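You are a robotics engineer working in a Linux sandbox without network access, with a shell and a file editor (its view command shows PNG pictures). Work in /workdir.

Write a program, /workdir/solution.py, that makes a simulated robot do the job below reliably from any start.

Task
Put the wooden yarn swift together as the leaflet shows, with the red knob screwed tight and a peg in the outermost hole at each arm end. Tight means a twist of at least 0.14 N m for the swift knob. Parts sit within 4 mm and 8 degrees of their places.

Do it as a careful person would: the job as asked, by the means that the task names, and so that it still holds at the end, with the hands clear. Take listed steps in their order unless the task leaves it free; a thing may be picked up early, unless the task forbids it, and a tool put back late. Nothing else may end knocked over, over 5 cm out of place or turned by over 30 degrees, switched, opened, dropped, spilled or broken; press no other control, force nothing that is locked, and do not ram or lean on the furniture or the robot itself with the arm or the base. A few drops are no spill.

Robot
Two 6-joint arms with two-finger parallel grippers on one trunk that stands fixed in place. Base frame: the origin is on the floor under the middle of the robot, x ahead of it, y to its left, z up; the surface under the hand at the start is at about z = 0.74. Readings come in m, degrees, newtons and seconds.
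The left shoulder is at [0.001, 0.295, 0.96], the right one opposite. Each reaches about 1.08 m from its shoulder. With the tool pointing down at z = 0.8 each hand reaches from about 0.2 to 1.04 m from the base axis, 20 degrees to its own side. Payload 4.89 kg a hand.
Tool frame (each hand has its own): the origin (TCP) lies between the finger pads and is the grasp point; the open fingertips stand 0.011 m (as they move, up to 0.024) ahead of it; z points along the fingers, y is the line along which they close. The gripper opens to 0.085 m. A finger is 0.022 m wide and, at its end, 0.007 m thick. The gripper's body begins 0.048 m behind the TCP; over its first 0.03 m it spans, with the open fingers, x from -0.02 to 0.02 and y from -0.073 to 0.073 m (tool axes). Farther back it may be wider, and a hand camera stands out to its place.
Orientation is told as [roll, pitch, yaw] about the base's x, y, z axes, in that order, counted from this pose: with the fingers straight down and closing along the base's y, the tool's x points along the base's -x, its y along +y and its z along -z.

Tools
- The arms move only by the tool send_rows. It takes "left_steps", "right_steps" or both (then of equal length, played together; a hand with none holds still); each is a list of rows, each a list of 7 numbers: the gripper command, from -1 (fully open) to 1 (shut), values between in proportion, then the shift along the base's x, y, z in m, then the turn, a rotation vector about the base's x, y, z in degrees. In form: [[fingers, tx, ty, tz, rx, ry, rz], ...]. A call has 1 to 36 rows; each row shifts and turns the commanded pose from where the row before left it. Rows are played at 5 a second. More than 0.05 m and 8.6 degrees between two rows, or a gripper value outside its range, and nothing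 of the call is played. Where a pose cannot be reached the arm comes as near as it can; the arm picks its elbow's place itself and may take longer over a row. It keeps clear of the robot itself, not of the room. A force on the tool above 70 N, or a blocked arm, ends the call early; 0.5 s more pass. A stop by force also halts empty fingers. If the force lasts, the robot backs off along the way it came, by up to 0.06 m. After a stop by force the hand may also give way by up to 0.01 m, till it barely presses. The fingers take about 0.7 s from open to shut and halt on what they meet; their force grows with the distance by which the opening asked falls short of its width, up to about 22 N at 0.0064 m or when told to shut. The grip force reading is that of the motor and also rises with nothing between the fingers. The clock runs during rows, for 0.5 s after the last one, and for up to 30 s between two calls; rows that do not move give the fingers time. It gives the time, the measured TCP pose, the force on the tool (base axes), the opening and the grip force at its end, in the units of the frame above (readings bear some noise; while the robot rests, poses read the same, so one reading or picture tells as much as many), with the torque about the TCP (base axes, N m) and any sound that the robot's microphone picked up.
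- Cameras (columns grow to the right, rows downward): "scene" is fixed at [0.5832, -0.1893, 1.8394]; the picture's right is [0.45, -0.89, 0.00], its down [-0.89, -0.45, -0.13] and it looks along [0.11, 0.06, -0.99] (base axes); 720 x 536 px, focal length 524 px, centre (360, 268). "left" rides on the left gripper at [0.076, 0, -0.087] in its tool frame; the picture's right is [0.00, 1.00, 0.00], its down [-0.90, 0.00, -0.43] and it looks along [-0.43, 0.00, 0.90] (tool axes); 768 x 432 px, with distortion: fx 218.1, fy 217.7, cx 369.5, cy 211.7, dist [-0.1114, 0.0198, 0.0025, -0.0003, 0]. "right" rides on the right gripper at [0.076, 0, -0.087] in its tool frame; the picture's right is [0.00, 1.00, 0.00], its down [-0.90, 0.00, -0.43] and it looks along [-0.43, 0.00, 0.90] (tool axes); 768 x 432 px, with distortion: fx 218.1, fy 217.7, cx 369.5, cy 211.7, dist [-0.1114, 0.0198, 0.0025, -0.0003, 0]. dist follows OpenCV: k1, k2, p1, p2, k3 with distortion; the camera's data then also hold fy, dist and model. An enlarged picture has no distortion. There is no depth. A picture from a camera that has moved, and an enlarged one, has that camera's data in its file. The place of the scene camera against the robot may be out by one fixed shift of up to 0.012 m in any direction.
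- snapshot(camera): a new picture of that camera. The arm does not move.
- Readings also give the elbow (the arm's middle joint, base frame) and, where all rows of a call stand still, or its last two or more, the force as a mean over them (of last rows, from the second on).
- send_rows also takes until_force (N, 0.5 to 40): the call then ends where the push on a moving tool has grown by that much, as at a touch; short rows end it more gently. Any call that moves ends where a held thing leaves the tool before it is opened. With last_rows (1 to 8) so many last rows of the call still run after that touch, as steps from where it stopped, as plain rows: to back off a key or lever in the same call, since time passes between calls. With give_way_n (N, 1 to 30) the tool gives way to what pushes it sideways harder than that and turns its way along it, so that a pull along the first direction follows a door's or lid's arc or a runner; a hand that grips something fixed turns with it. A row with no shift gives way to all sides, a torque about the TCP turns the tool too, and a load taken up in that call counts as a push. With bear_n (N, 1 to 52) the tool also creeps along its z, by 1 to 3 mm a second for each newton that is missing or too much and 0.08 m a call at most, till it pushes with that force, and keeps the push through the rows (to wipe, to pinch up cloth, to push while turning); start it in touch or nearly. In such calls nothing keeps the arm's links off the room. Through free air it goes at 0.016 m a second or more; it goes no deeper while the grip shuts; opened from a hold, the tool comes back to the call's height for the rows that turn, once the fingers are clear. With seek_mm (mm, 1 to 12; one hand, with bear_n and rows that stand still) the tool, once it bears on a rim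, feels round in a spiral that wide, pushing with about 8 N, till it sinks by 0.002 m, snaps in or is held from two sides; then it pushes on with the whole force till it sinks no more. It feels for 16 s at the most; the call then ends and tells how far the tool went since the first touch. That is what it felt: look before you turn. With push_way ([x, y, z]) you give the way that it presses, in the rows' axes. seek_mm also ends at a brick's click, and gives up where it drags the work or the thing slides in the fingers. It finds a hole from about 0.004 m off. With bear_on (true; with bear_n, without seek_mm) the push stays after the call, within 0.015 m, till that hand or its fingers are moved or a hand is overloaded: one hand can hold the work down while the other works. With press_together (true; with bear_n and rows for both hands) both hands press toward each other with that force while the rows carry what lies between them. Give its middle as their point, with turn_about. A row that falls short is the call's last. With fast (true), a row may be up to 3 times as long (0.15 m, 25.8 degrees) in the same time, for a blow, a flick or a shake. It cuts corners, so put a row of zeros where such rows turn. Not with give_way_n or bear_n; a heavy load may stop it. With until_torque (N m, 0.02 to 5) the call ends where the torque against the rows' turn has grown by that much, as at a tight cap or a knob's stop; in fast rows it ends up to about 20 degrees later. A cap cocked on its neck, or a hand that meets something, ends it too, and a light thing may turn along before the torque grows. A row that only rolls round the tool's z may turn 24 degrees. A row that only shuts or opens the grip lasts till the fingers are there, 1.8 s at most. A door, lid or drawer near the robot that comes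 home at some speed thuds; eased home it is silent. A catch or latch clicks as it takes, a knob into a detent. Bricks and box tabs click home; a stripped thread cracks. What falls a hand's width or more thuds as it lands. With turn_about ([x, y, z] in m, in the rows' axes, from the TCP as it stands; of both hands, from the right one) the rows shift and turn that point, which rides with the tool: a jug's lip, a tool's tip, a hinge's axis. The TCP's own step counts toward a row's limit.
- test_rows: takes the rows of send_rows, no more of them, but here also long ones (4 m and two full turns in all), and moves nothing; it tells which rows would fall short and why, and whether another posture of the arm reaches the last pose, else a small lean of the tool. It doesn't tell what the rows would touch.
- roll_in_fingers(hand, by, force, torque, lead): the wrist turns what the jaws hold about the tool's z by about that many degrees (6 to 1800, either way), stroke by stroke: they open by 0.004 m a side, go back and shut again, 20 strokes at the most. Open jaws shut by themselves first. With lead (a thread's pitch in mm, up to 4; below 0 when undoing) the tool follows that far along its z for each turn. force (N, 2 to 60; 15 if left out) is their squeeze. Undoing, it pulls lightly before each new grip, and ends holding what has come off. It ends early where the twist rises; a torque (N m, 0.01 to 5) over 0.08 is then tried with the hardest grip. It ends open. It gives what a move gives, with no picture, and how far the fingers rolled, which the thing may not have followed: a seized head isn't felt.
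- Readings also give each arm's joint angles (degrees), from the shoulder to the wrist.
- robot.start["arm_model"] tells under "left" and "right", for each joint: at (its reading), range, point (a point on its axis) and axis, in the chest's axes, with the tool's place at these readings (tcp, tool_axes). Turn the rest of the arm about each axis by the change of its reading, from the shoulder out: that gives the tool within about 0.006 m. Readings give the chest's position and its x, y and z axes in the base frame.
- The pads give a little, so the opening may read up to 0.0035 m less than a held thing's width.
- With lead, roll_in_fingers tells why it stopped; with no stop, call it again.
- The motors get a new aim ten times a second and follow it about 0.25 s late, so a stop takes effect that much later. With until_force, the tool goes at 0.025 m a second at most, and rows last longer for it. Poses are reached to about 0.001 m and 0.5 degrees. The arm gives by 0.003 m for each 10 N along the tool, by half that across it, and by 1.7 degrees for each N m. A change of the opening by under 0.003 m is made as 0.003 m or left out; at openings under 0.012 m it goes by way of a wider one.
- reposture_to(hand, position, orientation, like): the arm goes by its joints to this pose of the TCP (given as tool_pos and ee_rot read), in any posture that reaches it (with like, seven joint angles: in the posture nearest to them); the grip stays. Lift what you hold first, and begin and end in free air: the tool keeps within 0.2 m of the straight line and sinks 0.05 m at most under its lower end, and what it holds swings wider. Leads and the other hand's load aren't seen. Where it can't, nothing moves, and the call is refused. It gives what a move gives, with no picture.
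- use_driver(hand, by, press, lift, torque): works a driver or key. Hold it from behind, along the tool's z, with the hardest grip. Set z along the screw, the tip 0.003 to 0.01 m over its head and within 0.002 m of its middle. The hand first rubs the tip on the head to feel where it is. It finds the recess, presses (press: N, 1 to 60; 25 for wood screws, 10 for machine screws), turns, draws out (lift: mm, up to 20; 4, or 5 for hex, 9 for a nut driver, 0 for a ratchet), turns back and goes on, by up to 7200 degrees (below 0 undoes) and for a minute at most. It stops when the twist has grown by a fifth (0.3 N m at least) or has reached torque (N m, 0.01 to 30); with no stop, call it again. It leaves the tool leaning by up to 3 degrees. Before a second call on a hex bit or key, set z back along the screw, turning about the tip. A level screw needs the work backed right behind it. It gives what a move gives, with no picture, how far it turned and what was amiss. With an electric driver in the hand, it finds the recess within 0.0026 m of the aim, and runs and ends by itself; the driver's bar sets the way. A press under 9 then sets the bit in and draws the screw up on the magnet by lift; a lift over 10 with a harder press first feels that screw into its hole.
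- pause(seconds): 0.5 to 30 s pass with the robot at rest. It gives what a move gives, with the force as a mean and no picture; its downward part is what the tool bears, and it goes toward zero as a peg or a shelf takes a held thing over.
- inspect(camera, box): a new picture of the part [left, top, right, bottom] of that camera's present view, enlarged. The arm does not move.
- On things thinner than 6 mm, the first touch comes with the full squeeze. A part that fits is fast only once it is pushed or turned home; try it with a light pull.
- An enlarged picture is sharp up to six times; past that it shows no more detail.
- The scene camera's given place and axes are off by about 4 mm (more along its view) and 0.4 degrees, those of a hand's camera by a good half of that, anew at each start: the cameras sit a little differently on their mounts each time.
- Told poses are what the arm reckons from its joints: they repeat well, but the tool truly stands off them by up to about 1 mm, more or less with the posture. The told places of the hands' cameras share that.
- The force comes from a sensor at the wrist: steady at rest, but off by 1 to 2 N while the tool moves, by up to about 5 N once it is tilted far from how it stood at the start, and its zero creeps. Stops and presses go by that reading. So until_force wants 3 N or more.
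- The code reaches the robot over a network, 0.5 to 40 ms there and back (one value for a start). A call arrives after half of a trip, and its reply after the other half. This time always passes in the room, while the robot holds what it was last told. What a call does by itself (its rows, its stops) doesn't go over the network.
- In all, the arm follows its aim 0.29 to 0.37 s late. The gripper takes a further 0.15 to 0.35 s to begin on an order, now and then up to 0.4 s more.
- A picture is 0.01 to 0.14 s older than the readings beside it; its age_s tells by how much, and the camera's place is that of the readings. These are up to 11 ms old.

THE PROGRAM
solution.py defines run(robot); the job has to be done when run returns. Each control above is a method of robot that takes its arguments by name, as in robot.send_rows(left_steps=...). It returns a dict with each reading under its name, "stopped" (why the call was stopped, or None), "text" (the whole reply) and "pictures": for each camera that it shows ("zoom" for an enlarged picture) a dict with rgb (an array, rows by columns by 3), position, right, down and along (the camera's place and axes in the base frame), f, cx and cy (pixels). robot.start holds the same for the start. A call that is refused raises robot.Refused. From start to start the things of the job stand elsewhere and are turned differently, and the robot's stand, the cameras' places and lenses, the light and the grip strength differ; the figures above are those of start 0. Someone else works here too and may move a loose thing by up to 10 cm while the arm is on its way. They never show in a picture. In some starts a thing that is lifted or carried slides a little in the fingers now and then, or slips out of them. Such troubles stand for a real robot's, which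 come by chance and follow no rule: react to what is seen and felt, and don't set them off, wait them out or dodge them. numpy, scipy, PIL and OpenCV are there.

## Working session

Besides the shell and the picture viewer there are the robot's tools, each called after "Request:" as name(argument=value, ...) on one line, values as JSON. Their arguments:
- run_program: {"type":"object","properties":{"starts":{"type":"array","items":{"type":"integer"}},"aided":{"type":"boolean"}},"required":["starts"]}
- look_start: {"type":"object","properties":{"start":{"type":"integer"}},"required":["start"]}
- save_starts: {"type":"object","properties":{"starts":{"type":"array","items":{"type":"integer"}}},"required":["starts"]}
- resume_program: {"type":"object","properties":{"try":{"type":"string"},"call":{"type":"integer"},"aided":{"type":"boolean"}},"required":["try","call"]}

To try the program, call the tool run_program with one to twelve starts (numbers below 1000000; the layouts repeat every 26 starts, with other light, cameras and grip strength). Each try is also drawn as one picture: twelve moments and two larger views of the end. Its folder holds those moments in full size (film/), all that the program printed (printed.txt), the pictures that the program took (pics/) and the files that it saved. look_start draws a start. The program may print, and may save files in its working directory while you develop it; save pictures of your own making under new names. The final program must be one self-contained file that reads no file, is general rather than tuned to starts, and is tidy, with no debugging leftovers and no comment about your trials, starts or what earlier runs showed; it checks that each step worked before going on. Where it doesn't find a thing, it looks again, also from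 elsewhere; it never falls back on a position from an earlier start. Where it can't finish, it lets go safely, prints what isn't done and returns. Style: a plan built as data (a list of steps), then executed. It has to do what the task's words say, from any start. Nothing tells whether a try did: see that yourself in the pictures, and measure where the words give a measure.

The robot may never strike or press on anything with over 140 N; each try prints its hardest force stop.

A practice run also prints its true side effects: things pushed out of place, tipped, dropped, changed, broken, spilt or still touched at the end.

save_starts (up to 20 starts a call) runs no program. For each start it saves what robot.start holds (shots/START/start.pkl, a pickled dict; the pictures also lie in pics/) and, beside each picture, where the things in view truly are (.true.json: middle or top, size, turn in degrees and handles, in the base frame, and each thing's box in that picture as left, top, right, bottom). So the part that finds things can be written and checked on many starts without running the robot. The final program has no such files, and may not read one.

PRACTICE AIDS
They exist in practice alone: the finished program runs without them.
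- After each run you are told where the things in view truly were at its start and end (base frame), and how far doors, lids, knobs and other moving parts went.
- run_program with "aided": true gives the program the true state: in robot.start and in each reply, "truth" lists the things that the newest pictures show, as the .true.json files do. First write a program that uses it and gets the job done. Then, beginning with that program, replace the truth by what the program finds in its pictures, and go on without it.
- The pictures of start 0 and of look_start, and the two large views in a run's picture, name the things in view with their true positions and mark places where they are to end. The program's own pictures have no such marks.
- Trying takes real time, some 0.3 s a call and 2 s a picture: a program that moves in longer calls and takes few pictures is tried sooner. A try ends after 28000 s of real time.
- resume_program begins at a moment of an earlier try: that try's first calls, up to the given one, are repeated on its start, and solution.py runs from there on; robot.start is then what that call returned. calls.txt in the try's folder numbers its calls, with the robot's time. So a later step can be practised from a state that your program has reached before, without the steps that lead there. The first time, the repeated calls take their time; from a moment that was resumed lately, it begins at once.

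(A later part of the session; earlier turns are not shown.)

```bash
cd /workdir; cat src/c_vision.py src/d_map.py
```

```text
# ---------------------------------------------------------------- pictures

class View:
    """One picture, with the camera's true pose and the things that may block its sight."""

    def __init__(self, picture, mount=np.eye(4), blockers=()):
        axes = np.stack([picture["right"], picture["down"], picture["along"]], 1)
        self.told = pose_of(picture["position"], Rotation.from_matrix(axes).as_matrix())
        self.pose, self.blockers = self.told @ mount, list(blockers)
        self.focal = np.array([picture["f"], picture.get("fy", picture["f"])])
        self.centre = np.array([picture["cx"], picture["cy"]])
        self.distortion = picture.get("dist")
        self.rgb = np.asarray(picture["rgb"], np.float32)
        self.size = np.array(self.rgb.shape[1::-1])
        self.smoothed = {}

    @property
    def eye(self):
        return self.pose[:3, 3]

    def project(self, points, camera=None):
        seen = apply(inverse(self.pose if camera is None else camera), points)
        depth = np.maximum(seen[..., 2], 1e-3)
        x, y = seen[..., 0] / depth, seen[..., 1] / depth
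        if self.distortion is not None:
            k1, k2, p1, p2, k3 = self.distortion
            r2 = x * x + y * y
            gain = 1 + r2 * (k1 + r2 * (k2 + r2 * k3))
            x, y = (x * gain + 2 * p1 * x * y + p2 * (r2 + 2 * x * x),
                    y * gain + p1 * (r2 + 2 * y * y) + 2 * p2 * x * y)
        return np.stack([x, y], -1) * self.focal + self.centre

    def pixel_size(self, point):
        return max(apply(inverse(self.pose), point)[2], 0.03) / self.focal[0]

    def shows(self, points, others=()):
        pixels = self.project(points)
        shown = np.all((pixels > 3) & (pixels < self.size - 4), -1)
        for shape, pose in [*self.blockers, *others]:
            shown &= ~shape.hides(pose, points, self.eye)
        return shown

    def sample(self, pixels, blur):
        """The colours at the pixels, smoothed over about so many pixels."""
        blur = round(2 * max(blur, 0.5)) / 2
        if blur not in self.smoothed:
            self.smoothed[blur] = cv2.GaussianBlur(self.rgb, (0, 0), blur)
        flat = pixels.reshape(-1, 2).astype(np.float32)
        padded = np.pad(flat, ((0, 1024 - len(flat) % 1024), (0, 0))).reshape(-1, 1024, 2)
        colours = cv2.remap(self.smoothed[blur], padded, None, cv2.INTER_LINEAR, borderMode=cv2.BORDER_REPLICATE)
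        return colours.reshape(-1, 3)[:len(flat)].reshape(*pixels.shape[:-1], 3)

    def edges(self, shape, pose, others=()):
        """The edges of a thing that this picture shows, with their pixels and outward normals."""
        edges = shape.outline(pose, self.eye)
        edges = choose(edges, self.shows(apply(pose, edges.points), others))
        behind = apply(pose, edges.points + edges.outward * MM)
        behind += unit(behind - self.eye) * 0.25
        for other, place in others:
            backed = other.hides(place, behind, self.eye) & (edges.kinds != HOLE)
            edges = edges._replace(kinds=np.where(backed, ANY, edges.kinds))
        pixels = self.project(apply(pose, edges.points))
        ahead, outside = (self.project(apply(pose, edges.points + way * 0.1 * MM)) - pixels
                          for way in (edges.tangents, edges.outward))
        normals = unit(ahead[:, ::-1] * [1, -1])
        return edges, pixels, normals * np.where(np.sum(normals * outside, 1) < 0, -1, 1)[:, None]


def hues(rgb):
    """Log brightness, log red/green and log green/blue; light and shade hardly change the last two."""
    logs = np.log(rgb + 8)
    return np.stack([logs.mean(-1), logs[..., 0] - logs[..., 1], logs[..., 1] - logs[..., 2]], -1)


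def against_table(colours, seen):
    """Hues relative to those of the table top, which is the brightest common thing among the hues seen."""
    return colours - np.median(seen[seen[:, 0] > np.median(seen[:, 0]) - 0.2], 0)


def likeness(shape, colours):
    """How much some hues, relative to the table top, look like the stuff that a thing is made of."""
    light, red, yellow = np.moveaxis(colours, -1, 0)
    if shape is KNOB:
        return ramp(red, 0.6, 0.9) * ramp(red - yellow, 0.4, 0.7)
    if shape is SPACER:
        return ramp(light, -0.6, -1.0) * ramp(red, 0.05, 0.18) * ramp(red, 0.7, 0.5) * ramp(yellow, 0.45, 0.3)
    if shape is WASHER:
        return ramp(yellow, 0.55, 0.85) * ramp(yellow - red, 0.2, 0.45)
    if shape is PEG:
        return ramp(light, -0.55, -0.3) * ramp(yellow, 0.12, 0.25) * ramp(red, 0.5, 0.35)
    if shape is RACK:
        return ramp(yellow, 0.25, 0.4) * ramp(yellow - red, -0.05, 0.1)
    return ramp(red, 0.3, 0.45) * ramp(red, 1.1, 0.9) * ramp(yellow - red, 0.1, 0.0) * ramp(light, -2.0, -1.7)


def contrast(inner, outer, kinds):
    """How well the colours on the two sides of edges suit their kinds, from 0 to 1."""
    step = hues(outer) - hues(inner)
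    strength = np.where(kinds == ANY, np.linalg.norm(step * [1, 2, 2], axis=-1) * 0.8,
                        np.maximum(np.sum(step * CHANGE[kinds], -1), 0))
    return strength / (strength + 0.3)


def group_weights(edges):
    """Weights that keep long edges from outvoting small features."""
    _, index, counts = np.unique(edges.groups, return_inverse=True, return_counts=True)
    weights = counts[index] ** -0.5
    return weights / weights.sum()


def outlines(views, shape, pose, count, others=()):
    """For each picture that shows a thing: the picture, some of the edges, their normals and the size of a pixel."""
    found = []
    for view in views:
        edges, _, normals = view.edges(shape, pose, others)
        if len(normals) >= 12:
            pick = np.linspace(0, len(normals) - 1, min(len(normals), count)).astype(int)
            found.append((view, choose(edges, pick), normals[pick], view.pixel_size(pose[:3, 3])))
    return found


def either_side(view, points, normals, width):
    """The colours so many pixels inside and outside of edge points."""
    pixels = view.project(points)
    return [view.sample(pixels + side * width * normals, 0.6 * width) for side in (-1, 1)]


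def search(views, shape, pose, reach, turn_reach=0.0, others=()):
    """The best match among poses shifted in the thing's own x and y and turned about its z."""
    sights = outlines(views, shape, pose, 240, others)
    if not sights:
        return pose
    reach = np.broadcast_to(reach, 2)
    step = max(min(pixel for *_, pixel in sights), np.sqrt(reach.prod()) / 12)
    radius = max(np.linalg.norm(edges.points[:, :2], axis=1).max() for _, edges, *_ in sights)
    turns = np.linspace(-turn_reach, turn_reach, 2 * int(np.ceil(np.radians(turn_reach) * radius / step / 1.5)) + 1)
    xs, ys = (np.linspace(-r, r, 2 * int(np.ceil(r / step)) + 1) for r in reach)
    shifts = np.array([(x, y, 0) for x in xs for y in ys])
    scores = np.zeros((len(turns), len(shifts)))
    for (view, edges, normals, pixel), (row, yaw) in itertools.product(sights, enumerate(turns)):
        points = apply(pose, edges.points @ turn(UP * yaw).T + shifts[:, None])
        inner, outer = either_side(view, points, normals, max(1.2, step / pixel))
        scores[row] += contrast(inner, outer, edges.kinds) @ group_weights(edges)
    row, column = np.unravel_index(scores.argmax(), scores.shape)
    return pose @ level(*shifts[column], turns[row])


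Matches = namedtuple("Matches", "edges normals pixels offsets strengths")


def match(view, shape, pose, window, others=(), sharp=False):
    """For each edge point, the picture's edge within so many pixels along its normal."""
    edges, pixels, normals = view.edges(shape, pose, others)
    offsets = np.linspace(-window, window, 21)
    width = max(1.2, window / 4)
    tangents = normals[:, None, ::-1] * [1, -1]
    line = pixels[:, None] + offsets[:, None] * normals[:, None]
    inner, outer = (np.mean([view.sample(line + side * width * normals[:, None] + t * tangents, 0.6 * width)
                             for t in (-1.5, 0, 1.5)], 0) for side in (-1, 1))
    kinds = edges.kinds[:, None]
    suited = contrast(inner, outer, kinds * 0 + ANY if sharp else kinds)
    response = suited / (1 - suited)
    if sharp:
        step = outer - inner
        response = np.where(kinds == HOLE, step @ (1.07, -0.93, 0.07), np.linalg.norm(step, axis=-1))
    best = np.argmax(response * np.exp(-0.3 * (offsets / window) ** 2), 1)
    rows, inside = np.arange(len(best)), np.clip(best, 1, len(offsets) - 2)
    before, peak, after = (response[rows, inside + k] for k in (-1, 0, 1))
    vertex = np.clip(0.5 * (before - after) / np.minimum(before - 2 * peak + after, -1e-6), -1, 1)
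    found = offsets[inside] + vertex * (offsets[1] - offsets[0])
    return Matches(edges, normals, pixels + found[:, None] * normals, found, suited[rows, best] * (best == inside))


def misfit(view, matches, pose, camera=None):
    """The distances in pixels between a thing's edges and their matches."""
    return np.sum((view.project(apply(pose, matches.edges.points), camera) - matches.pixels) * matches.normals, 1)


def solve(gaps, values, all_matches, window):
    """Robust Gauss-Newton: shrink gaps(values), with a unit prior that draws the values to zero."""
    trust = np.concatenate([40 * m.strengths ** 2 * group_weights(m.edges) for m in all_matches])
    for softness in np.geomspace(window, window / 3, 5):
        now = gaps(values)
        slopes = np.stack([(gaps(values + step) - now) / 1e-3 for step in np.eye(len(values)) * 1e-3], 1)
        weighted = slopes.T * trust / (1 + (now / softness) ** 2) ** 2
        values = values - np.linalg.solve(weighted @ slopes + np.eye(len(values)), weighted @ now + values)
    return values


def windows(view, pose, play):
    """Ever narrower search windows in pixels, from the play of a first guess down."""
    widest = max(4.0, play / view.pixel_size(pose[:3, 3]))
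    return list(zip(np.geomspace(widest, 3.0, 4), [False] * 4)) + [(3.0, True), (2.5, True)]


Fit = namedtuple("Fit", "pose score marks")


def marks_of(views, shape, pose, others=()):
    """The share of edge points that the pictures confirm, in all and for each group of edges."""
    hits, groups = [], []
    for view in views:
        slack = max(1.2, 0.35 * MM / view.pixel_size(pose[:3, 3]))
        both = [match(view, shape, pose, 2.5 * slack, others, sharp) for sharp in (False, True)]
        hits.append(np.max([(np.abs(m.offsets) < slack) * ramp(m.strengths, 0.1, 0.28) for m in both], 0))
        groups.append(both[0].edges.groups)
    hits, groups = np.concatenate(hits), np.concatenate(groups)
    marks = {str(name): hits[groups == name].mean() for name in set(groups) if np.sum(groups == name) >= 8}
    return Fit(pose, float(np.mean(list(marks.values()))) if marks else 0.0, marks)


def refine(views, shape, guess, spread, play=2 * MM, others=(), prior=None):
    """Fit a pose to the pictures. It may leave the prior by about the spread (shifts in mm, turns)."""
    prior = guess if prior is None else prior
    scale = np.array(spread, float) * [MM, MM, MM, 1, 1, 1]
    free = scale > 0
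    offset = inverse(prior) @ guess
    start = np.concatenate([offset[:3, 3], turn_between(np.eye(3), offset[:3, :3])])
    values = start[free] / scale[free]

    def placed(numbers):
        step = np.zeros(6)
        step[free] = numbers * scale[free]
        return nudge(prior, step)

    for stage in zip(*(windows(view, guess, play) for view in views)):
        found = [(view, match(view, shape, placed(values), window, others, sharp))
                 for view, (window, sharp) in zip(views, stage)]
        found = [(view, matches) for view, matches in found if len(matches.pixels) >= 8]
        if not found:
            return Fit(guess, 0.0, {})
        values = solve(lambda v: np.concatenate([misfit(view, matches, placed(v)) for view, matches in found]),
                       values, [matches for _, matches in found], max(window for window, _ in stage))
    return marks_of(views, shape, placed(values), others)


def locate(views, shape, guess, reach, turn_reach=0.0, height=0.5, others=()):
    """Find a thing that stands level near a guess; its height may be off by so many millimetres."""
    rough = search(views, shape, guess, reach, turn_reach, others)
    return refine(views, shape, rough, (6, 6, height, 0, 0, turn_reach), max(2 * MM, np.max(reach) / 6), others)


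def calibrate(views, shape, guess, others):
    """The error of a camera's mount, and the pose of a level bar that its pictures show."""
    scale = np.array([3 * MM] * 3 + [0.3] * 3 + [10 * MM, 10 * MM, 3 * MM, 2.0])

    def poses(numbers):
        step = numbers * scale
        return nudge(np.eye(4), step[:6]), guess @ level(*step[6:])

    def gaps(numbers):
        mount, pose = poses(numbers)
        return np.concatenate([misfit(view, matches, pose, view.told @ mount) for view, matches in zip(views, found)])

    alone = [max((locate([view], shape, raised(guess, lift), 10 * MM, 2, 3, others) for lift in (0, 5 * MM, -5 * MM)),
                 key=lambda fit: fit.score) for view in views]
    found = [match(view, shape, fit.pose, 3.0, others, True) for view, fit in zip(views, alone)]
    found = [matches._replace(strengths=matches.strengths * fit.score ** 2) for matches, fit in zip(found, alone)]
    values = np.zeros(10)
    for window in (60, 20, 6):
        values = solve(gaps, values, found, window)
    for window in (4.0, 3.0, 2.5):
        mount, pose = poses(values)
        for view in views:
            view.pose = view.told @ mount
        found = [match(view, shape, pose, window, others, True) for view in views]
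        values = solve(gaps, values, found, window)
    return poses(values)[0], [marks_of([view], shape, pose, others) for view in views]


# ---------------------------------------------------------------- the table from above

class TableMap:
    """The table as wide pictures show it, redrawn from above, in colours relative to its top."""

    CELL = 2.5 * MM
    CORNER, CELLS = np.array([0.42, -0.92]), (360, 600)

    def __init__(self, views):
        self.views = views
        self.grid = np.moveaxis(np.indices(self.CELLS), 0, -1) * self.CELL + self.CORNER
        self.hues = self.colours(TABLE + 15 * MM)
        self.top = self.find_top()

    def colours(self, height):
        """The hues at a height; each cell takes them from the nearest camera that sees it."""
        points = np.dstack([self.grid, np.full(self.CELLS, height)]).reshape(-1, 3)
        merged, nearest = np.full((len(points), 3), [-3.0, 0, 0]), np.full(len(points), np.inf)
        for view in self.views:
            distance = np.where(view.shows(points), np.linalg.norm(points - view.eye, axis=1), np.inf)
            colours = hues(view.sample(view.project(points), 0.8))
            colours = against_table(colours, colours[distance < 1.25 * distance.min()])
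            merged[distance < nearest] = colours[distance < nearest]
            nearest = np.minimum(nearest, distance)
        return merged.reshape(*self.CELLS, 3).astype(np.float32)

    def find_top(self):
        """The table's front, right and left edge, as the x of the first and the y of the others."""
        light, red, yellow = np.moveaxis(self.colours(TABLE), -1, 0)
        plain = (light > -0.6) & (np.abs(red) < 0.17) & (np.abs(yellow) < 0.22)
        front = np.argmax(plain.mean(1) > 0.5 * plain.mean(1).max())
        across = np.flatnonzero(plain[front:front + 100].mean(0) > 0.5)
        return self.grid[front, 0, 0], self.grid[0, across[0], 1], self.grid[0, across[-1], 1]

    def inside(self, points):
        """How far points lie inside the table's edges."""
        front, right, left = self.top
        return np.min([points[..., 0] - front, points[..., 1] - right, left - points[..., 1]], 0)

    def patches(self, shape, count, size=None, taken=()):
        """Level poses where a patch of a thing's colour and size stands out, the best first."""
        cells = np.dstack([self.grid, np.full(self.CELLS, TABLE + 10 * MM)])
        mask = likeness(shape, self.hues) * (self.inside(self.grid) > -5 * MM)
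        for other, pose in taken:
            mask = mask * (other.distance(pose, cells) > 4 * MM)
        length, width = (int(side / self.CELL) // 2 * 2 + 1 for side in (shape.size[:2] if size is None else size))
        rim = 5 if min(length, width) > 20 else 4
        inside, ends, sides = np.zeros((3, length + 2 * rim + 4, width + 2 * rim + 8), np.float32)
        inside[rim + 3:-rim - 3, rim + 5:-rim - 5] = 1
        ends[:rim, rim + 4:-rim - 4] = ends[-rim:, rim + 4:-rim - 4] = 1
        sides[rim:-rim, :rim] = sides[rim:-rim, -rim:] = 1
        template = inside / inside.sum() - 0.3 * ends / ends.sum() - 0.6 * sides / sides.sum()
        span = int(np.hypot(*template.shape)) // 2 * 2 + 1
        best, yaws = np.full(self.CELLS, -1.0), np.zeros(self.CELLS)
        for yaw in [0] if length == width else range(0, 180, 3):
            spin = cv2.getRotationMatrix2D(tuple((np.array(template.shape[::-1]) - 1) / 2), yaw, 1)
            spin[:, 2] += (span - np.array(template.shape[::-1])) / 2
            score = cv2.filter2D(mask.astype(np.float32), -1, cv2.warpAffine(template, spin, (span, span)))
            yaws[score > best], best = yaw, np.maximum(best, score)
        found = []
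        while len(found) < count and best.max() > 0.3:
            cell = np.unravel_index(best.argmax(), best.shape)
            pose = level(*self.grid[cell], TABLE, yaws[cell])
            found.append(pose)
            local = np.abs((self.grid - pose[:2, 3]) @ pose[:2, :2])
            best[np.all(local < np.array([length * 0.6, width * 0.9]) * self.CELL, -1)] = -1
        return found

    def views_of(self, pose):
        """The pictures taken from near enough a place to show it well."""
        distances = np.array([np.linalg.norm(view.eye - pose[:3, 3]) for view in self.views])
        return [view for view, distance in zip(self.views, distances) if distance < 1.12 * distances.min()]

    def find_leaflet(self, scene):
        """The leaflet stands somewhere at the back and faces the robot."""
        fits = []
        for x, y in itertools.product((1.04, 0.96, 1.12, 1.2), (-0.16, -0.32, 0.0)):
            rough = search([scene, *self.views], LEAFLET, level(x, y, TABLE), (0.04, 0.08), 12)
            near, far = (locate(views, LEAFLET, rough, 20 * MM, 2, height=3) for views in (self.views, [scene]))
            fits.append(Fit(near.pose if apart(near.pose, far.pose) < 0.03 else far.pose,
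                            (near.score + far.score) / 2, {}))
            if fits[-1].score > 0.75:
                break
        return max(fits, key=lambda fit: fit.score)
```

```bash
cd /workdir; cat src/b_shapes.py; cat scratch/hook.py scratch/dev.py
```

```text
# ---------------------------------------------------------------- shapes

# How the colour (log brightness, log red/green, log green/blue) changes on crossing an edge
# outward. ANY takes a change of whatever kind.
ANY, RED, YELLOW, HOLE, PAPER = range(5)
CHANGE = np.array([[0, 0, 0], [0, -2, 0], [0, 0, -1.5], [0.3, 1.4, 0], [-0.8, 1.5, 2]], np.float32)

Edges = namedtuple("Edges", "points tangents outward kinds groups")


def edges_of(points, tangents, outward, kinds, group):
    count = len(points)
    return Edges(points, np.broadcast_to(tangents, (count, 3)), np.broadcast_to(outward, (count, 3)),
                 np.broadcast_to(kinds, count), np.full(count, group, "U8"))


def join(parts):
    return Edges(*(np.concatenate(column) for column in zip(*parts)))


def choose(edges, keep):
    return Edges(*(column[keep] for column in edges))


def line_edge(a, b, outward, kind, group, spacing=4 * MM):
    a, b = np.asarray(a, float), np.asarray(b, float)
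    count = max(2, int(np.linalg.norm(b - a) / spacing))
    shares = (np.arange(count) + 0.5) / count
    return edges_of(a + np.outer(shares, b - a), unit(b - a), outward, kind, group)


def ring(radius):
    """Outward and tangent directions round a level circle."""
    angles = np.linspace(0, 2 * np.pi, int(np.clip(radius / MM * 4, 24, 64)), endpoint=False)
    outward = np.stack([np.cos(angles), np.sin(angles), 0 * angles], 1)
    return outward, np.cross(UP, outward)


def crossing(starts, rays, low, high):
    """The stretch of each ray that lies between the bounds on all the given axes."""
    rays = np.where(np.abs(rays) < 1e-9, 1e-9, rays)
    first, second = (low - starts) / rays, (high - starts) / rays
    return np.minimum(first, second).max(-1), np.maximum(first, second).min(-1)


class Piece:
    """Part of a shape. It may show edges, block the sight and take up room."""

    def outline(self, eye):
        return []

    def hides(self, points, eye):
        return np.zeros(len(points), bool)

    def distance(self, points):
        return np.full(points.shape[:-1], np.inf)


class Block(Piece):
    """A box between two corners."""

    def __init__(self, low, high):
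        self.low, self.high = np.array(low) * MM, np.array(high) * MM

    def hides(self, points, eye):
        enter, leave = crossing(points, eye - points, self.low + 0.2 * MM, self.high - 0.2 * MM)
        return np.maximum(enter, 0) < np.minimum(leave, 1)

    def distance(self, points):
        return np.linalg.norm(np.maximum(0, np.maximum(self.low - points, points - self.high)), axis=-1)


class Prism(Piece):
    """A profile in the x-z plane (counter-clockwise, a group name for each side), drawn along y."""

    def __init__(self, profile, groups, width, kind):
        self.profile, self.groups = np.array(profile, float) * MM, groups
        self.half, self.kind = width * MM / 2, kind

    def outline(self, eye):
        corners = np.insert(self.profile, 1, 0, axis=1)
        runs = np.roll(corners, -1, 0) - corners
        normals = unit(np.cross(runs, [0, 1, 0])) * -1
        facing = np.einsum("ij,ij->i", normals, eye - corners) > 0
        found = []
        for i, (corner, run, group) in enumerate(zip(corners, runs, self.groups)):
            for side in (np.array([0, 1, 0]), np.array([0, -1, 0])):
                start, side_seen = corner + side * self.half, eye @ side > self.half
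                if facing[i] or side_seen:
                    kind = ANY if facing[i] and side_seen else self.kind
                    outward = side if facing[i] else normals[i]
                    found.append(line_edge(start, start + run, outward, kind, group))
            convex = runs[i] @ normals[i - 1] < 0
            both = facing[i] and facing[i - 1]
            if both or (convex and (facing[i] or facing[i - 1])):
                names = {group, self.groups[i - 1]}
                name = "end" if "notch" not in names else "lip" if corner[2] == corners[:, 2].max() else "notch"
                kind = self.kind if name == "end" and not both else ANY
                across = np.array([0, self.half, 0])
                outward = normals[i - 1] if facing[i] else normals[i]
                found.append(line_edge(corner - across, corner + across, outward, kind, name, 2.5 * MM))
        return found


class Lathe(Piece):
    """A turned body on a vertical axis; the profile lists (radius, height) from the bottom up."""

    def __init__(self, profile, kind, group="body", at=(0, 0, 0), creases=()):
        self.profile, self.at = np.array(profile, float) * MM, np.array(at, float) * MM
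        self.kind, self.group, self.creases = kind, group, creases

    def hides(self, points, eye):
        starts, rays = points - self.at, eye - points
        a = np.sum(rays[:, :2] ** 2, 1) + 1e-12
        b = np.sum(starts[:, :2] * rays[:, :2], 1)
        hidden = np.zeros(len(points), bool)
        for (r0, z0), (r1, z1) in zip(self.profile, self.profile[1:]):
            if z1 > z0:
                spread = b * b - a * (np.sum(starts[:, :2] ** 2, 1) - (min(r0, r1) - 0.2 * MM) ** 2)
                root = np.sqrt(np.maximum(spread, 0))
                enter, leave = crossing(starts[:, 2:], rays[:, 2:], z0 + 0.1 * MM, z1 - 0.1 * MM)
                enter, leave = np.maximum(enter, (-b - root) / a), np.minimum(leave, (-b + root) / a)
                hidden |= (spread > 0) & (np.maximum(enter, 0) < np.minimum(leave, 1))
        return hidden

    def distance(self, points):
        local, (radii, heights) = points - self.at, self.profile.T
        beside = np.linalg.norm(local[..., :2], axis=-1) - radii.max()
        beyond = np.maximum(heights[0] - local[..., 2], local[..., 2] - heights[-1])
        return np.hypot(np.maximum(beside, 0), np.maximum(beyond, 0))

    def outline(self, eye):
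        eye = eye - self.at
        profile = np.vstack([[0, self.profile[0, 1]], self.profile, [0, self.profile[-1, 1]]])
        runs = np.diff(profile, axis=0)
        normals = unit(np.stack([runs[:, 1], -runs[:, 0]], 1))
        found = []
        for i, (radius, height) in enumerate(self.profile):
            outward, tangents = ring(radius)
            points = outward * radius + UP * height
            faces = [outward * n[0] + UP * n[1] for n in normals[i:i + 2]]
            below, above = (np.sum(face * (eye - points), 1) > 0 for face in faces)
            rim = (below != above) & (runs[i + 1] @ normals[i] < 0)
            crease = below & above & (i in self.creases)
            edges = edges_of(points + self.at, tangents, faces[0] + faces[1],
                             np.where(rim, self.kind, ANY), self.group)
            found.append(choose(edges, rim | crease))
        for (r0, z0), (r1, z1), (nr, nz) in zip(profile, profile[1:], normals):
            cosine = (r0 - nz * (eye[2] - z0) / nr) / np.hypot(*eye[:2]) if z1 - z0 > 2 * MM else 1
            if abs(cosine) < 1:
                for sign in (1, -1):
                    side = along(bearing(eye) + sign * np.degrees(np.arccos(cosine)))
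                    found.append(line_edge(self.at + side * r0 + UP * z0, self.at + side * r1 + UP * z1,
                                           side, self.kind, self.group, 1.5 * MM))
        return found


class Hole(Piece):
    """The round mouth of a hole in a face that looks up."""

    def __init__(self, at, diameter, group="hole", kind=HOLE):
        self.at, self.radius = np.array(at, float) * MM, diameter * MM / 2
        self.group, self.kind = group, kind

    def outline(self, eye):
        outward, tangents = ring(self.radius)
        edges = edges_of(self.at + outward * self.radius, tangents, outward, self.kind, self.group)
        return [edges] if eye[2] > self.at[2] else []


class Sheet(Piece):
    """A sheet of paper that leans back on a stand."""

    def __init__(self, corners):
        self.corners = np.array(corners, float) * MM

    def outline(self, eye):
        middle = self.corners.mean(0)
        return [line_edge(a, b, unit((a + b) / 2 - middle), PAPER, "body", 8 * MM)
                for a, b in zip(self.corners[:3], self.corners[1:])]

    def distance(self, points):
        top, bottom = self.corners[:2]
        front = unit(np.cross(bottom - top, [0, 1, 0])) * -1
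        gaps = [(points - bottom) @ front, -points[..., 0], np.abs(points[..., 1]) - top[1], points[..., 2] - top[2]]
        return np.maximum(np.max(gaps, 0), 0)


class Shape:
    """A rigid thing: its pieces, and the size of the upright box round it (x, y, height)."""

    def __init__(self, size, *pieces, round_=False):
        self.size, self.pieces, self.round = np.array(size, float) * MM, pieces, round_
        self.height = self.size[2]
        self.middle = UP * self.height / 2

    def hides(self, pose, points, eye):
        back = inverse(pose)
        points, eye = apply(back, points), apply(back, eye)
        return np.any([piece.hides(points, eye) for piece in self.pieces], 0)

    def outline(self, pose, eye):
        """The edges seen from the eye, in the thing's own axes."""
        near = apply(inverse(pose), eye)
        edges = join([edge for piece in self.pieces for edge in piece.outline(near)])
        return choose(edges, ~self.hides(pose, apply(pose, edges.points), eye))

    def distance(self, pose, points):
        points = apply(inverse(pose), points)
        return np.min([piece.distance(points) for piece in self.pieces], 0)

    def hull(self):
        """Points along the edges of the box round the thing, or round its rims."""
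        if self.round:
            rim = ring(self.size[0] / 2)[0][::4] * self.size[0] / 2
        else:
            xs, half = np.linspace(-0.5, 0.5, int(self.size[0] / 0.01)) * self.size[0], self.size[1] / 2
            rim = np.array([(x, y, 0) for x in xs for y in (-half, half)])
        return np.vstack([rim + UP * z for z in np.linspace(0, self.height, 2 + int(self.height / 0.025))])

    def width_in(self, hold):
        """How far apart the fingers are when the thing has some pose in the tool's axes."""
        return self.size[np.argmax(np.abs(hold[1, :3]))]

    def posed(self, middle, rotation):
        """The pose that has the thing's middle at a point."""
        return pose_of(middle, rotation) @ pose_of(-self.middle)


class Member(Piece):
    """A whole shape as a piece of a bigger one."""

    def __init__(self, shape, pose):
        self.shape, self.pose = shape, pose

    def outline(self, eye):
        edges, rotation = self.shape.outline(self.pose, eye), self.pose[:3, :3]
        return [Edges(apply(self.pose, edges.points), edges.tangents @ rotation.T, edges.outward @ rotation.T,
                      np.where(edges.kinds == HOLE, HOLE, ANY), edges.groups)]

    def hides(self, points, eye):
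        return self.shape.hides(self.pose, points, eye)


def group(base, members):
    """Several (shape, pose) pairs as one shape that has its origin at the base pose."""
    return Shape((0, 0, 0), *(Member(shape, inverse(base) @ pose) for shape, pose in members))


def bar(length, width, height, notch, notch_up, *extras):
    """A bar along x with a half-lap notch in its middle."""
    end, gap, half = length / 2, notch / 2, height / 2
    if notch_up:
        profile = [(-end, 0), (end, 0), (end, height), (gap, height), (gap, half), (-gap, half),
                   (-gap, height), (-end, height)]
        groups = ["side", "end", "side", "notch", "notch", "notch", "side", "end"]
    else:
        profile = [(-end, 0), (-gap, 0), (-gap, half), (gap, half), (gap, 0), (end, 0),
                   (end, height), (-end, height)]
        groups = ["side", "notch", "notch", "notch", "side", "end", "side", "end"]
    web = (0, half) if notch_up else (half, height)
    return Shape((length, width, height), Prism(profile, groups, width, RED),
                 Block((-end, -width / 2, 0), (-gap, width / 2, height)),
                 Block((gap, -width / 2, 0), (end, width / 2, height)),
                 Block((-gap - 1, -width / 2, web[0]), (gap + 1, width / 2, web[1])), *extras)


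def sockets():
    return [Hole((side * x, 0, 18), 10.7, "sockets") for side in (1, -1) for x in (110, 150, 190)]


# The kit, in millimetres. Each thing has its origin in the middle of its underside.
PIN = Shape((8, 8, 83.3), Lathe([(4, 12), (4, 81.5), (3, 83.3)], ANY, "pin", creases=(2,)), round_=True)
PIN_FOOT = bar(300, 35.75, 24, 36.9, True, *PIN.pieces)
CROSS_FOOT = bar(300, 35.75, 24, 36.9, False, Hole((0, 0, 24), 9.4))
LOWER_ARM = bar(419.7, 29.8, 18, 30.8, True, Hole((0, 0, 9), 9.1), *sockets())
UPPER_ARM = bar(419.7, 29.8, 18, 30.8, False, Hole((0, 0, 18), 9.1), *sockets())
SPACER = Shape((41.6, 41.6, 22), Lathe([(20.5, 0), (20.8, 0.3), (20.8, 21.7), (20.5, 22)], RED, creases=(3,)),
               Hole((0, 0, 22), 9), round_=True)
WASHER = Shape((32, 32, 3), Lathe([(15.7, 0), (16, 0.3), (16, 2.7), (15.7, 3)], YELLOW),
               Hole((0, 0, 3), 9, kind=ANY), round_=True)
KNOB = Shape((34, 34, 26), Lathe([(10.6, 0), (10.6, 7), (17, 7), (17, 21), (13, 26)], RED, creases=(4,)),
             round_=True)
PEG = Shape((16, 16, 102), Lathe([(3.9, 0), (4.8, 2.3), (4.8, 16), (8, 16), (8, 86), (6.7, 90), (8.3, 96),
                                  (5.8, 102)], ANY), round_=True)
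RACK = Shape((104, 200, 22),
             Prism([(-52, 0), (52, 0), (52, 22), (12, 22), (12, 4), (-52, 4)],
                   ["side", "end", "side", "notch", "side", "end"], 200, YELLOW),
             Block((-52, -100, 0), (52, 100, 4)), Block((12, -100, 0), (52, 100, 22)),
             *(Block((-50.5, y - 7, 0), (-8.5, y + 7, 14)) for y in (40, -40)))
RACK_PEGS = [level(32 * MM, y * MM, 6 * MM) for y in (75, 25, -25, -75)]
RACK_WASHERS = [level(-29.5 * MM, y * MM, 14 * MM) for y in (40, -40)]
LEAFLET = Shape((148, 420, 265), Sheet([(148, 210, 265), (0, 210, 8), (0, -210, 8), (148, -210, 265)]))

PITCH = 1.25 * MM

# How the bars are turned against the pin foot, in the order in which they go on.
YAWS = {PIN_FOOT: 0, CROSS_FOOT: 90, LOWER_ARM: 45, UPPER_ARM: 135}


def reach_of_fingers(opening):
    """How far the fingertips stand ahead of the TCP."""
    return np.interp(opening / MM, [15, 30, 45, 60, 85], [23.6, 22.7, 20.9, 18.0, 10.0]) * MM


def gripper_shape(opening):
    """The gripper as it blocks its own camera's sight, in the tool's axes."""
    inner, tip = opening / MM / 2 - 0.5, reach_of_fingers(opening) / MM + 1
    blocks = [Block((-40, -40, -140), (40, 40, -70)), Block((-21, -40, -75), (21, 40, -46))]
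    for side in (1, -1):
        for half, outer, front in ((12.5, inner + 14, tip), (18, 80, tip - 36)):
            near, far = sorted((side * inner, side * outer))
            blocks.append(Block((-half, near, -90), (half, far, front)))
    return Shape((0, 0, 0), *blocks)


def gripper_hull(opening):
    """Balls (x, y, z and radius in the tool's axes) that cover fingers, body, camera and wrist."""
    inner, tip = opening / MM / 2, reach_of_fingers(opening) / MM
    balls = [(x, side * (inner + share * thick), tip - back, 0)
             for back, half, thick in ((0, 11, 7), (10, 11, 8), (22, 11, 10), (34, 13, 14), (46, 19, 25), (58, 19, 35))
             for x in np.linspace(-half, half, 5) for share in (0, 0.5, 1) for side in (1, -1)]
    balls += [(x, y, z, 8) for x in (-12, 0, 12) for y in np.linspace(-65, 65, 11) for z in (-56, -70)]
    balls += [(0, 0, -115, 45), (0, 0, -150, 45), (0, 0, -190, 48), (0, 0, -242, 65), (80, 0, -98, 33)]
    return np.array(balls) * MM


# ======== DEV HOOK ========
import pickle, time, os, sys
np.set_printoptions(precision=1, suppress=True, linewidth=200)
_LOG = open('log.txt', 'w')
def log(*a, out=False):
    print(*a, file=_LOG, flush=True)
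    if out: print(*a)
def _ps(p): return f"{p[:3,3]*1000} yaw {yaw_of(p):.1f} sl {min(slant(p),180-slant(p)):.1f}"
_NAMES = {v: k for k, v in list(globals().items()) if isinstance(v, Shape)}
_SEEN = set()
class _Proxy:
    def __init__(s, r): s.r = r; s.n = 0; s.pics = 0; s.start = r.start; s.Refused = r.Refused; s.t = 0; s.drop = None; s.step = 0
    def __getattr__(s, name):
        f = getattr(s.r, name)
        def call(**k):
            s.n += 1; rep = f(**k); s.t = rep.get('t', s.t)
            for p in rep.get('pictures', {}).values(): p['no'] = s.n
            h = k.get('hand') or k.get('camera') or ('left' if 'left_steps' in k else 'right')
            if name in ('inspect', 'snapshot'): log(f'#{s.n} {name} {h} {k.get("box","")}')
            elif h + '_tool_pos' in rep:
                rows = k.get(h + '_steps', []); o = {a: b for a, b in k.items() if not a.endswith('_steps')}
                log(f'#{s.n} t{s.t} {name[:4]} {h[0]} {len(rows)}r d{np.sum(rows,0)[1:4]*1000 if rows else ""} {o or ""} -> {np.array(rep[h+"_tool_pos"])*1000} {rep[h+"_ee_rot"]} w{rep[h+"_width"]*1000:.1f} F{rep[h+"_force"]} T{rep[h+"_torque"]} {rep["stopped"] or ""} {rep.get("sound","")} e{rep[h+"_joint angles"][3]}')
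                txt = ' | '.join(l for l in rep['text'].split('\n') if l.strip() and 'joints allow' not in l and not l.startswith(('left_', 'right_', 'chest', 't:')))
                if txt not in _SEEN and not rep['stopped'] or name != 'send_rows' or any(k in txt.lower() for k in ('sound', 'heard', 'short', 'reach')): log('   TEXT', txt)
                _SEEN.add(txt)
            return rep
        def dropping(**k):
            key = s.drop and s.drop['hand'].name + '_steps'
            if not s.drop or key not in k: return call(**k)
            if not s.drop['hand'].held: s.drop = None; return call(**k)
            if s.drop['skip'] > 0: s.drop['skip'] -= 1; return call(**k)
            d, s.drop = s.drop, None
            rows = k[key]; n = int(d['share'] * len(rows)); g = 1 - 2 * (d['hand'].width + 0.016) / 0.085
            log(f"   INJECT drop of {d['hand'].held.name} at row {n} of {len(rows)}", out=True)
            call(**{key: (rows[:n] + [[g, *r[1:]] for r in rows[n:n + 4]] + [[g, 0, 0, 0, 0, 0, 0]] * 3)[:36]}, **{a: b for a, b in k.items() if a == 'until_force'})
            call(**{key: [[g, 0, 0, 0, 0, 0, 0]]})
            rep = call(**{key: [[1, 0, 0, 0, 0, 0, 0]]}); rep['stopped'] = 'injected'
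            return rep
        return dropping if name == 'send_rows' else call
_vi = View.__init__
def _vinit(self, picture, *a, **k):
    _vi(self, picture, *a, **k); self.no = picture.get('no', 0)
    self.meta = {k: v for k, v in picture.items() if k != 'rgb'}; self.meta['sum'] = int(np.asarray(picture['rgb']).astype(np.int64).sum())
_gs = gripper_shape
def gripper_shape(w):
    s = _gs(w); s.w = w; return s
def _enc(sh): return _NAMES.get(sh) or (('grip', sh.w) if hasattr(sh, 'w') else [(_enc(m.shape), m.pose) for m in sh.pieces])
_REC = open('fits.pkl', 'wb')
View.__init__ = _vinit
_count = [0]
def _draw(view, shape, pose, others, name):
    im = view.rgb.astype(np.uint8).copy()
    e, px, n = view.edges(shape, pose, others)
    for p, q, k in zip(px, n, e.kinds):
        cv2.line(im, tuple(((p + q * 1.5) * 16).astype(int)), tuple(((p + q * 5) * 16).astype(int)), [(255,255,0),(0,255,0),(0,255,255),(255,0,255),(0,128,255)][k], 1, cv2.LINE_AA, 4)
    cv2.imwrite(name, im[..., ::-1], [cv2.IMWRITE_JPEG_QUALITY, 85])
_refine = refine
def refine(views, shape, guess, spread, play=2 * MM, others=(), prior=None):
    fit = _refine(views, shape, guess, spread, play, others, prior)
    if sys._getframe(1).f_code.co_name == 'polished': return fit
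    nm = _NAMES.get(shape, 'GROUP'); _count[0] += 1
    fr = sys._getframe(1); loc = fr.f_locals if fr.f_code.co_name == 'locate' else None
    pickle.dump(dict(n=_count[0], caller=(fr.f_back if loc else fr).f_code.co_name, views=[(v.meta, v.pose, [(_enc(a), b) for a, b in v.blockers]) for v in views], shape=_enc(shape), guess=guess, spread=spread, play=play,
        others=[(_enc(a), b) for a, b in others], prior=prior, fit=tuple(fit), locate={k: loc[k] for k in ('guess', 'reach', 'turn_reach', 'height')} if loc else None), _REC); _REC.flush()
    log(f'   fit{_count[0]} {nm} #{views[0].no} {_ps(fit.pose)} d{(fit.pose-guess)[:3,3]*1000} score {fit.score:.2f} ' + ' '.join(f'{k}:{v:.2f}' for k, v in sorted(fit.marks.items())))
    if views[0].distortion is None and shape is not LEAFLET: _draw(views[0], shape, fit.pose, others, f'f{_count[0]:03d}_{nm}.jpg')
    return fit
_lf = locate_fallen; _SEEKS = open('seeks.pkl', 'wb')
def locate_fallen(views, shape, guess, reach, others):
    t = time.process_time(); fit = _lf(views, shape, guess, reach, others); _count[0] += 1; nm = _NAMES[shape]
    pickle.dump(dict(n=_count[0], views=[(v.meta, v.pose, [(_enc(a), b) for a, b in v.blockers]) for v in views], shape=nm, guess=guess, reach=reach, others=[(_enc(a), b) for a, b in others], fit=tuple(fit)), _SEEKS); _SEEKS.flush()
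    log(f'   SEEK{_count[0]} {nm} guess {guess[:2,3]*1000} -> ' + (f'{_ps(fit.pose)} tilt {slant(fit.pose):.0f} score {fit.score:.2f}' if fit.pose is not None else 'none'), f'{time.process_time()-t:.0f}s', out=True)
    for i, v in enumerate(views): _draw(v, shape, guess if fit.pose is None else fit.pose, others, f's{_count[0]:03d}_{i}_{nm}.jpg')
    return fit
_cal = calibrate
def calibrate(views, shape, guess, others):
    m, fits = _cal(views, shape, guess, others)
    log('   CALIB', m[:3,3]*1000, np.round(turn_between(np.eye(3), m[:3,:3]), 2).tolist(), 'bar', _ps(fits[0].pose), [round(f.score, 2) for f in fits])
    return m, fits
def _wrap(cls, name, show):
    f = getattr(cls, name)
    def g(self, *a, **k):
        t = time.time(); r = f(self, *a, **k); show(self, a, r, time.time() - t); return r
    setattr(cls, name, g)
_wrap(Handler, 'choose_grip', lambda s, a, r, t: log(f'   GRIP {t:.1f}s', (r[0].name, r[1].name, 'cost', round(r[2].cost, 1), round(r[3].cost, 1), 'open', round(r[3].opening*1000), _ps(r[3].pose @ r[2].tool)) if r else None))
_wrap(Handler, 'lower', lambda s, a, r, t: log(f'   LOWER left {r*1000:.1f} of {a[2]*1000:.0f}', out=False))
_wrap(Looker, 'measure_hold', lambda s, a, r, t: log('   HOLD', a[0].hold[:3,3]*1000, turn_between(DOWN, a[0].hold[:3,:3])))
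_SEATS = [p[2] for p in PLAN if len(p) > 2 and isinstance(p[2], Seat)] + OUTER_HOLES
def _save(w, name):
    r = w.robot; views = w.bench.map.views if w.bench.map else []
    st = dict(step=r.step, top=w.bench.map.top if w.bench.map else None, site=w.site, call=r.n,
              things=[{k: _SEATS.index(v) if k == 'seat' and v else v for k, v in t.__dict__.items() if k != 'shape'} for t in w.bench.things],
              hands=[dict(aim=h.aim, opening=h.opening, mount=h.mount, offset=h.offset, camera=h.camera, hold=h.hold, held=w.bench.things.index(h.held) if h.held else None) for h in w.hands])
    pickle.dump(st, open(name, 'wb'))
def _load(robot, run_dir, k):
    st = pickle.load(open(f'{run_dir}/state{k}.pkl', 'rb')); s0 = pickle.load(open(f'{run_dir}/start.pkl', 'rb'))
    now = robot.start; robot.start = s0; w = Worker(robot); robot.n = st['call']
    pickle.dump(s0, open('start.pkl', 'wb'))
    w.site = st['site']
    w.bench.map = TableMap.__new__(TableMap); w.bench.map.top = st['top']; w.bench.map.views = []
    for t, d in zip(w.bench.things, st['things']):
        t.__dict__.update(d); t.seat = None if t.seat is None else _SEATS[t.seat]
        if not isinstance(t.taken_from, list): t.taken_from = []
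    robot.step = st.get('step', k) if isinstance(k, str) else k
    for h, d in zip(w.hands, st['hands']):
        h.__dict__.update(d); h.held = None if d['held'] is None else w.bench.things[d['held']]; h.pose = h.aim; h.width = h.opening
        if h.name + '_tool_pos' in now: h.read(now)
    return w
_print = print
def print(*a, **k):
    if a and isinstance(a[0], str) and a[0].startswith('Trouble') and 'file' not in k: _print(*a, file=_LOG, flush=True)
    _print(*a, **k)
_rec = Worker.recover
def _recover(self):
    _save(self, f'staterec{self.robot.n}.pkl'); log(f'== RECOVER call {self.robot.n} t {self.robot.t}', out=True); _rec(self)
Worker.recover = _recover
_wrap(Worker, 'twist_in', lambda s, a, r, t: log(f'   TWIST {r} left {((a[0].pose @ a[0].hold)[2,3]-0.791)*1000:.1f}', out=not r))
_wrap(Worker, 'wrench', lambda s, a, r, t: log(f'   WRENCH {r:.2f}', out=True))
_wrap(Looker, 'verify', lambda s, a, r, t: log(f'   VERIFY {a[0].name} {r.score:.2f}'))
RESUME = None; _DONE = []
def run(robot):
    import traceback
    robot = _Proxy(robot); t0 = time.time()
    if RESUME: w = _load(robot, *RESUME)
    else:
        pickle.dump(dict(robot.start), open('start.pkl', 'wb')); w = Worker(robot)
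    try:
        for k, (name, action, *details) in enumerate(PLAN):
            if k < robot.step: continue
            robot.step = k
            if RESUME and isinstance(RESUME[1], str) and not _DONE:
                def action(w, *d, inner=action):
                    if not _DONE: _DONE.append(1); w.recover()
                    return inner(w, *d)
            if 'before' in globals() and before(w, k) == 'stop': break
            _save(w, f'state{k}.pkl'); log(f'== {k} {name} (call {robot.n}, t {robot.t}, real {time.time()-t0:.0f})')
            w.carry_out(action, details)
        _save(w, f'state{len(PLAN)}.pkl'); log(f'== end {len(PLAN)} (call {robot.n}, t {robot.t}, real {time.time()-t0:.0f})', out=True)
        if 'extra' in globals(): extra(w)
        else: w.stand_down()
    except Exception:
        log(traceback.format_exc()); log(f'FAILED in step {k} call {robot.n}:', traceback.format_exc().strip().split('\n')[-1], out=True)
        w.stand_down()
import sys,glob,json,time,pickle
import numpy as np
from PIL import Image
for f in sorted(glob.glob('/workdir/src/*.py')): exec(compile(open(f).read(),f,'exec'))
np.set_printoptions(precision=2,suppress=True,linewidth=170)
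def pic(path):
    d=json.load(open(path.replace('.png','.json')))
    for k in ('position','right','down','along','dist'):
        if k in d: d[k]=np.array(d[k],float)
    d['rgb']=np.array(Image.open(path).convert('RGB')); return d
def draw(view,items,others=(),scale=1):
    im=cv2.resize(view.rgb.astype(np.uint8),None,fx=scale,fy=scale,interpolation=cv2.INTER_CUBIC)
    col=[(255,255,0),(0,255,0),(0,255,255),(255,0,255),(0,128,255)]
    for sh,pose in items:
        e,px,n=view.edges(sh,pose,others)
        for p,q,k in zip(px,n,e.kinds):
            p=(p+0.5)*scale-0.5
            cv2.line(im,tuple((p*16).astype(int)),tuple(((p+q*3)*16).astype(int)),col[k],1,cv2.LINE_AA,4)
    return im
def sheet(ims,cols,out):
    h=max(i.shape[0] for i in ims); w=max(i.shape[1] for i in ims)
    W=np.zeros((h*((len(ims)+cols-1)//cols),w*cols,3),np.uint8)
    for k,i in enumerate(ims): W[k//cols*h:k//cols*h+i.shape[0],k%cols*w:k%cols*w+i.shape[1]]=i
    Image.fromarray(W).save(out)
def show(f): return f"{f.pose[:3,3]*1000} yaw {yaw_of(f.pose):.2f} slant {slant(f.pose):.2f} score {f.score:.2f} "+' '.join(f'{k}:{v:.2f}' for k,v in sorted(f.marks.items()))
def dec(e):
    if isinstance(e,str): return globals()[e]
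    if isinstance(e,tuple): return gripper_shape(e[1])
    return group(np.eye(4),[(dec(a),b) for a,b in e])
_idx={}
def rgb_of(run,total):
    if run not in _idx:
        _idx[run]={int(np.array(Image.open(f).convert('RGB')).astype(np.int64).sum()):f for f in glob.glob(f'/workdir/runs/{run}/pics/*.png')}
    return np.array(Image.open(_idx[run][total]).convert('RGB'))
def records(run):
    f=open(f'/workdir/runs/{run}/fits.pkl','rb')
    while True:
        try: r=pickle.load(f)
        except EOFError: return
        r['run']=run; yield r
def load(r):
    vs=[]
    for meta,pose,bl in r['views']:
        v=View({**meta,'rgb':rgb_of(r['run'],meta['sum'])}); v.pose=pose; v.blockers=[(dec(a),b) for a,b in bl]; vs.append(v)
    return vs,dec(r['shape']),[(dec(a),b) for a,b in r['others']]
def replay(r):
    vs,sh,ot=load(r); L=r['locate']
    return (locate(vs,sh,L['guess'],L['reach'],L['turn_reach'],L['height'],ot) if L else refine(vs,sh,r['guess'],r['spread'],r['play'],ot,r['prior'])),vs,sh,ot
```

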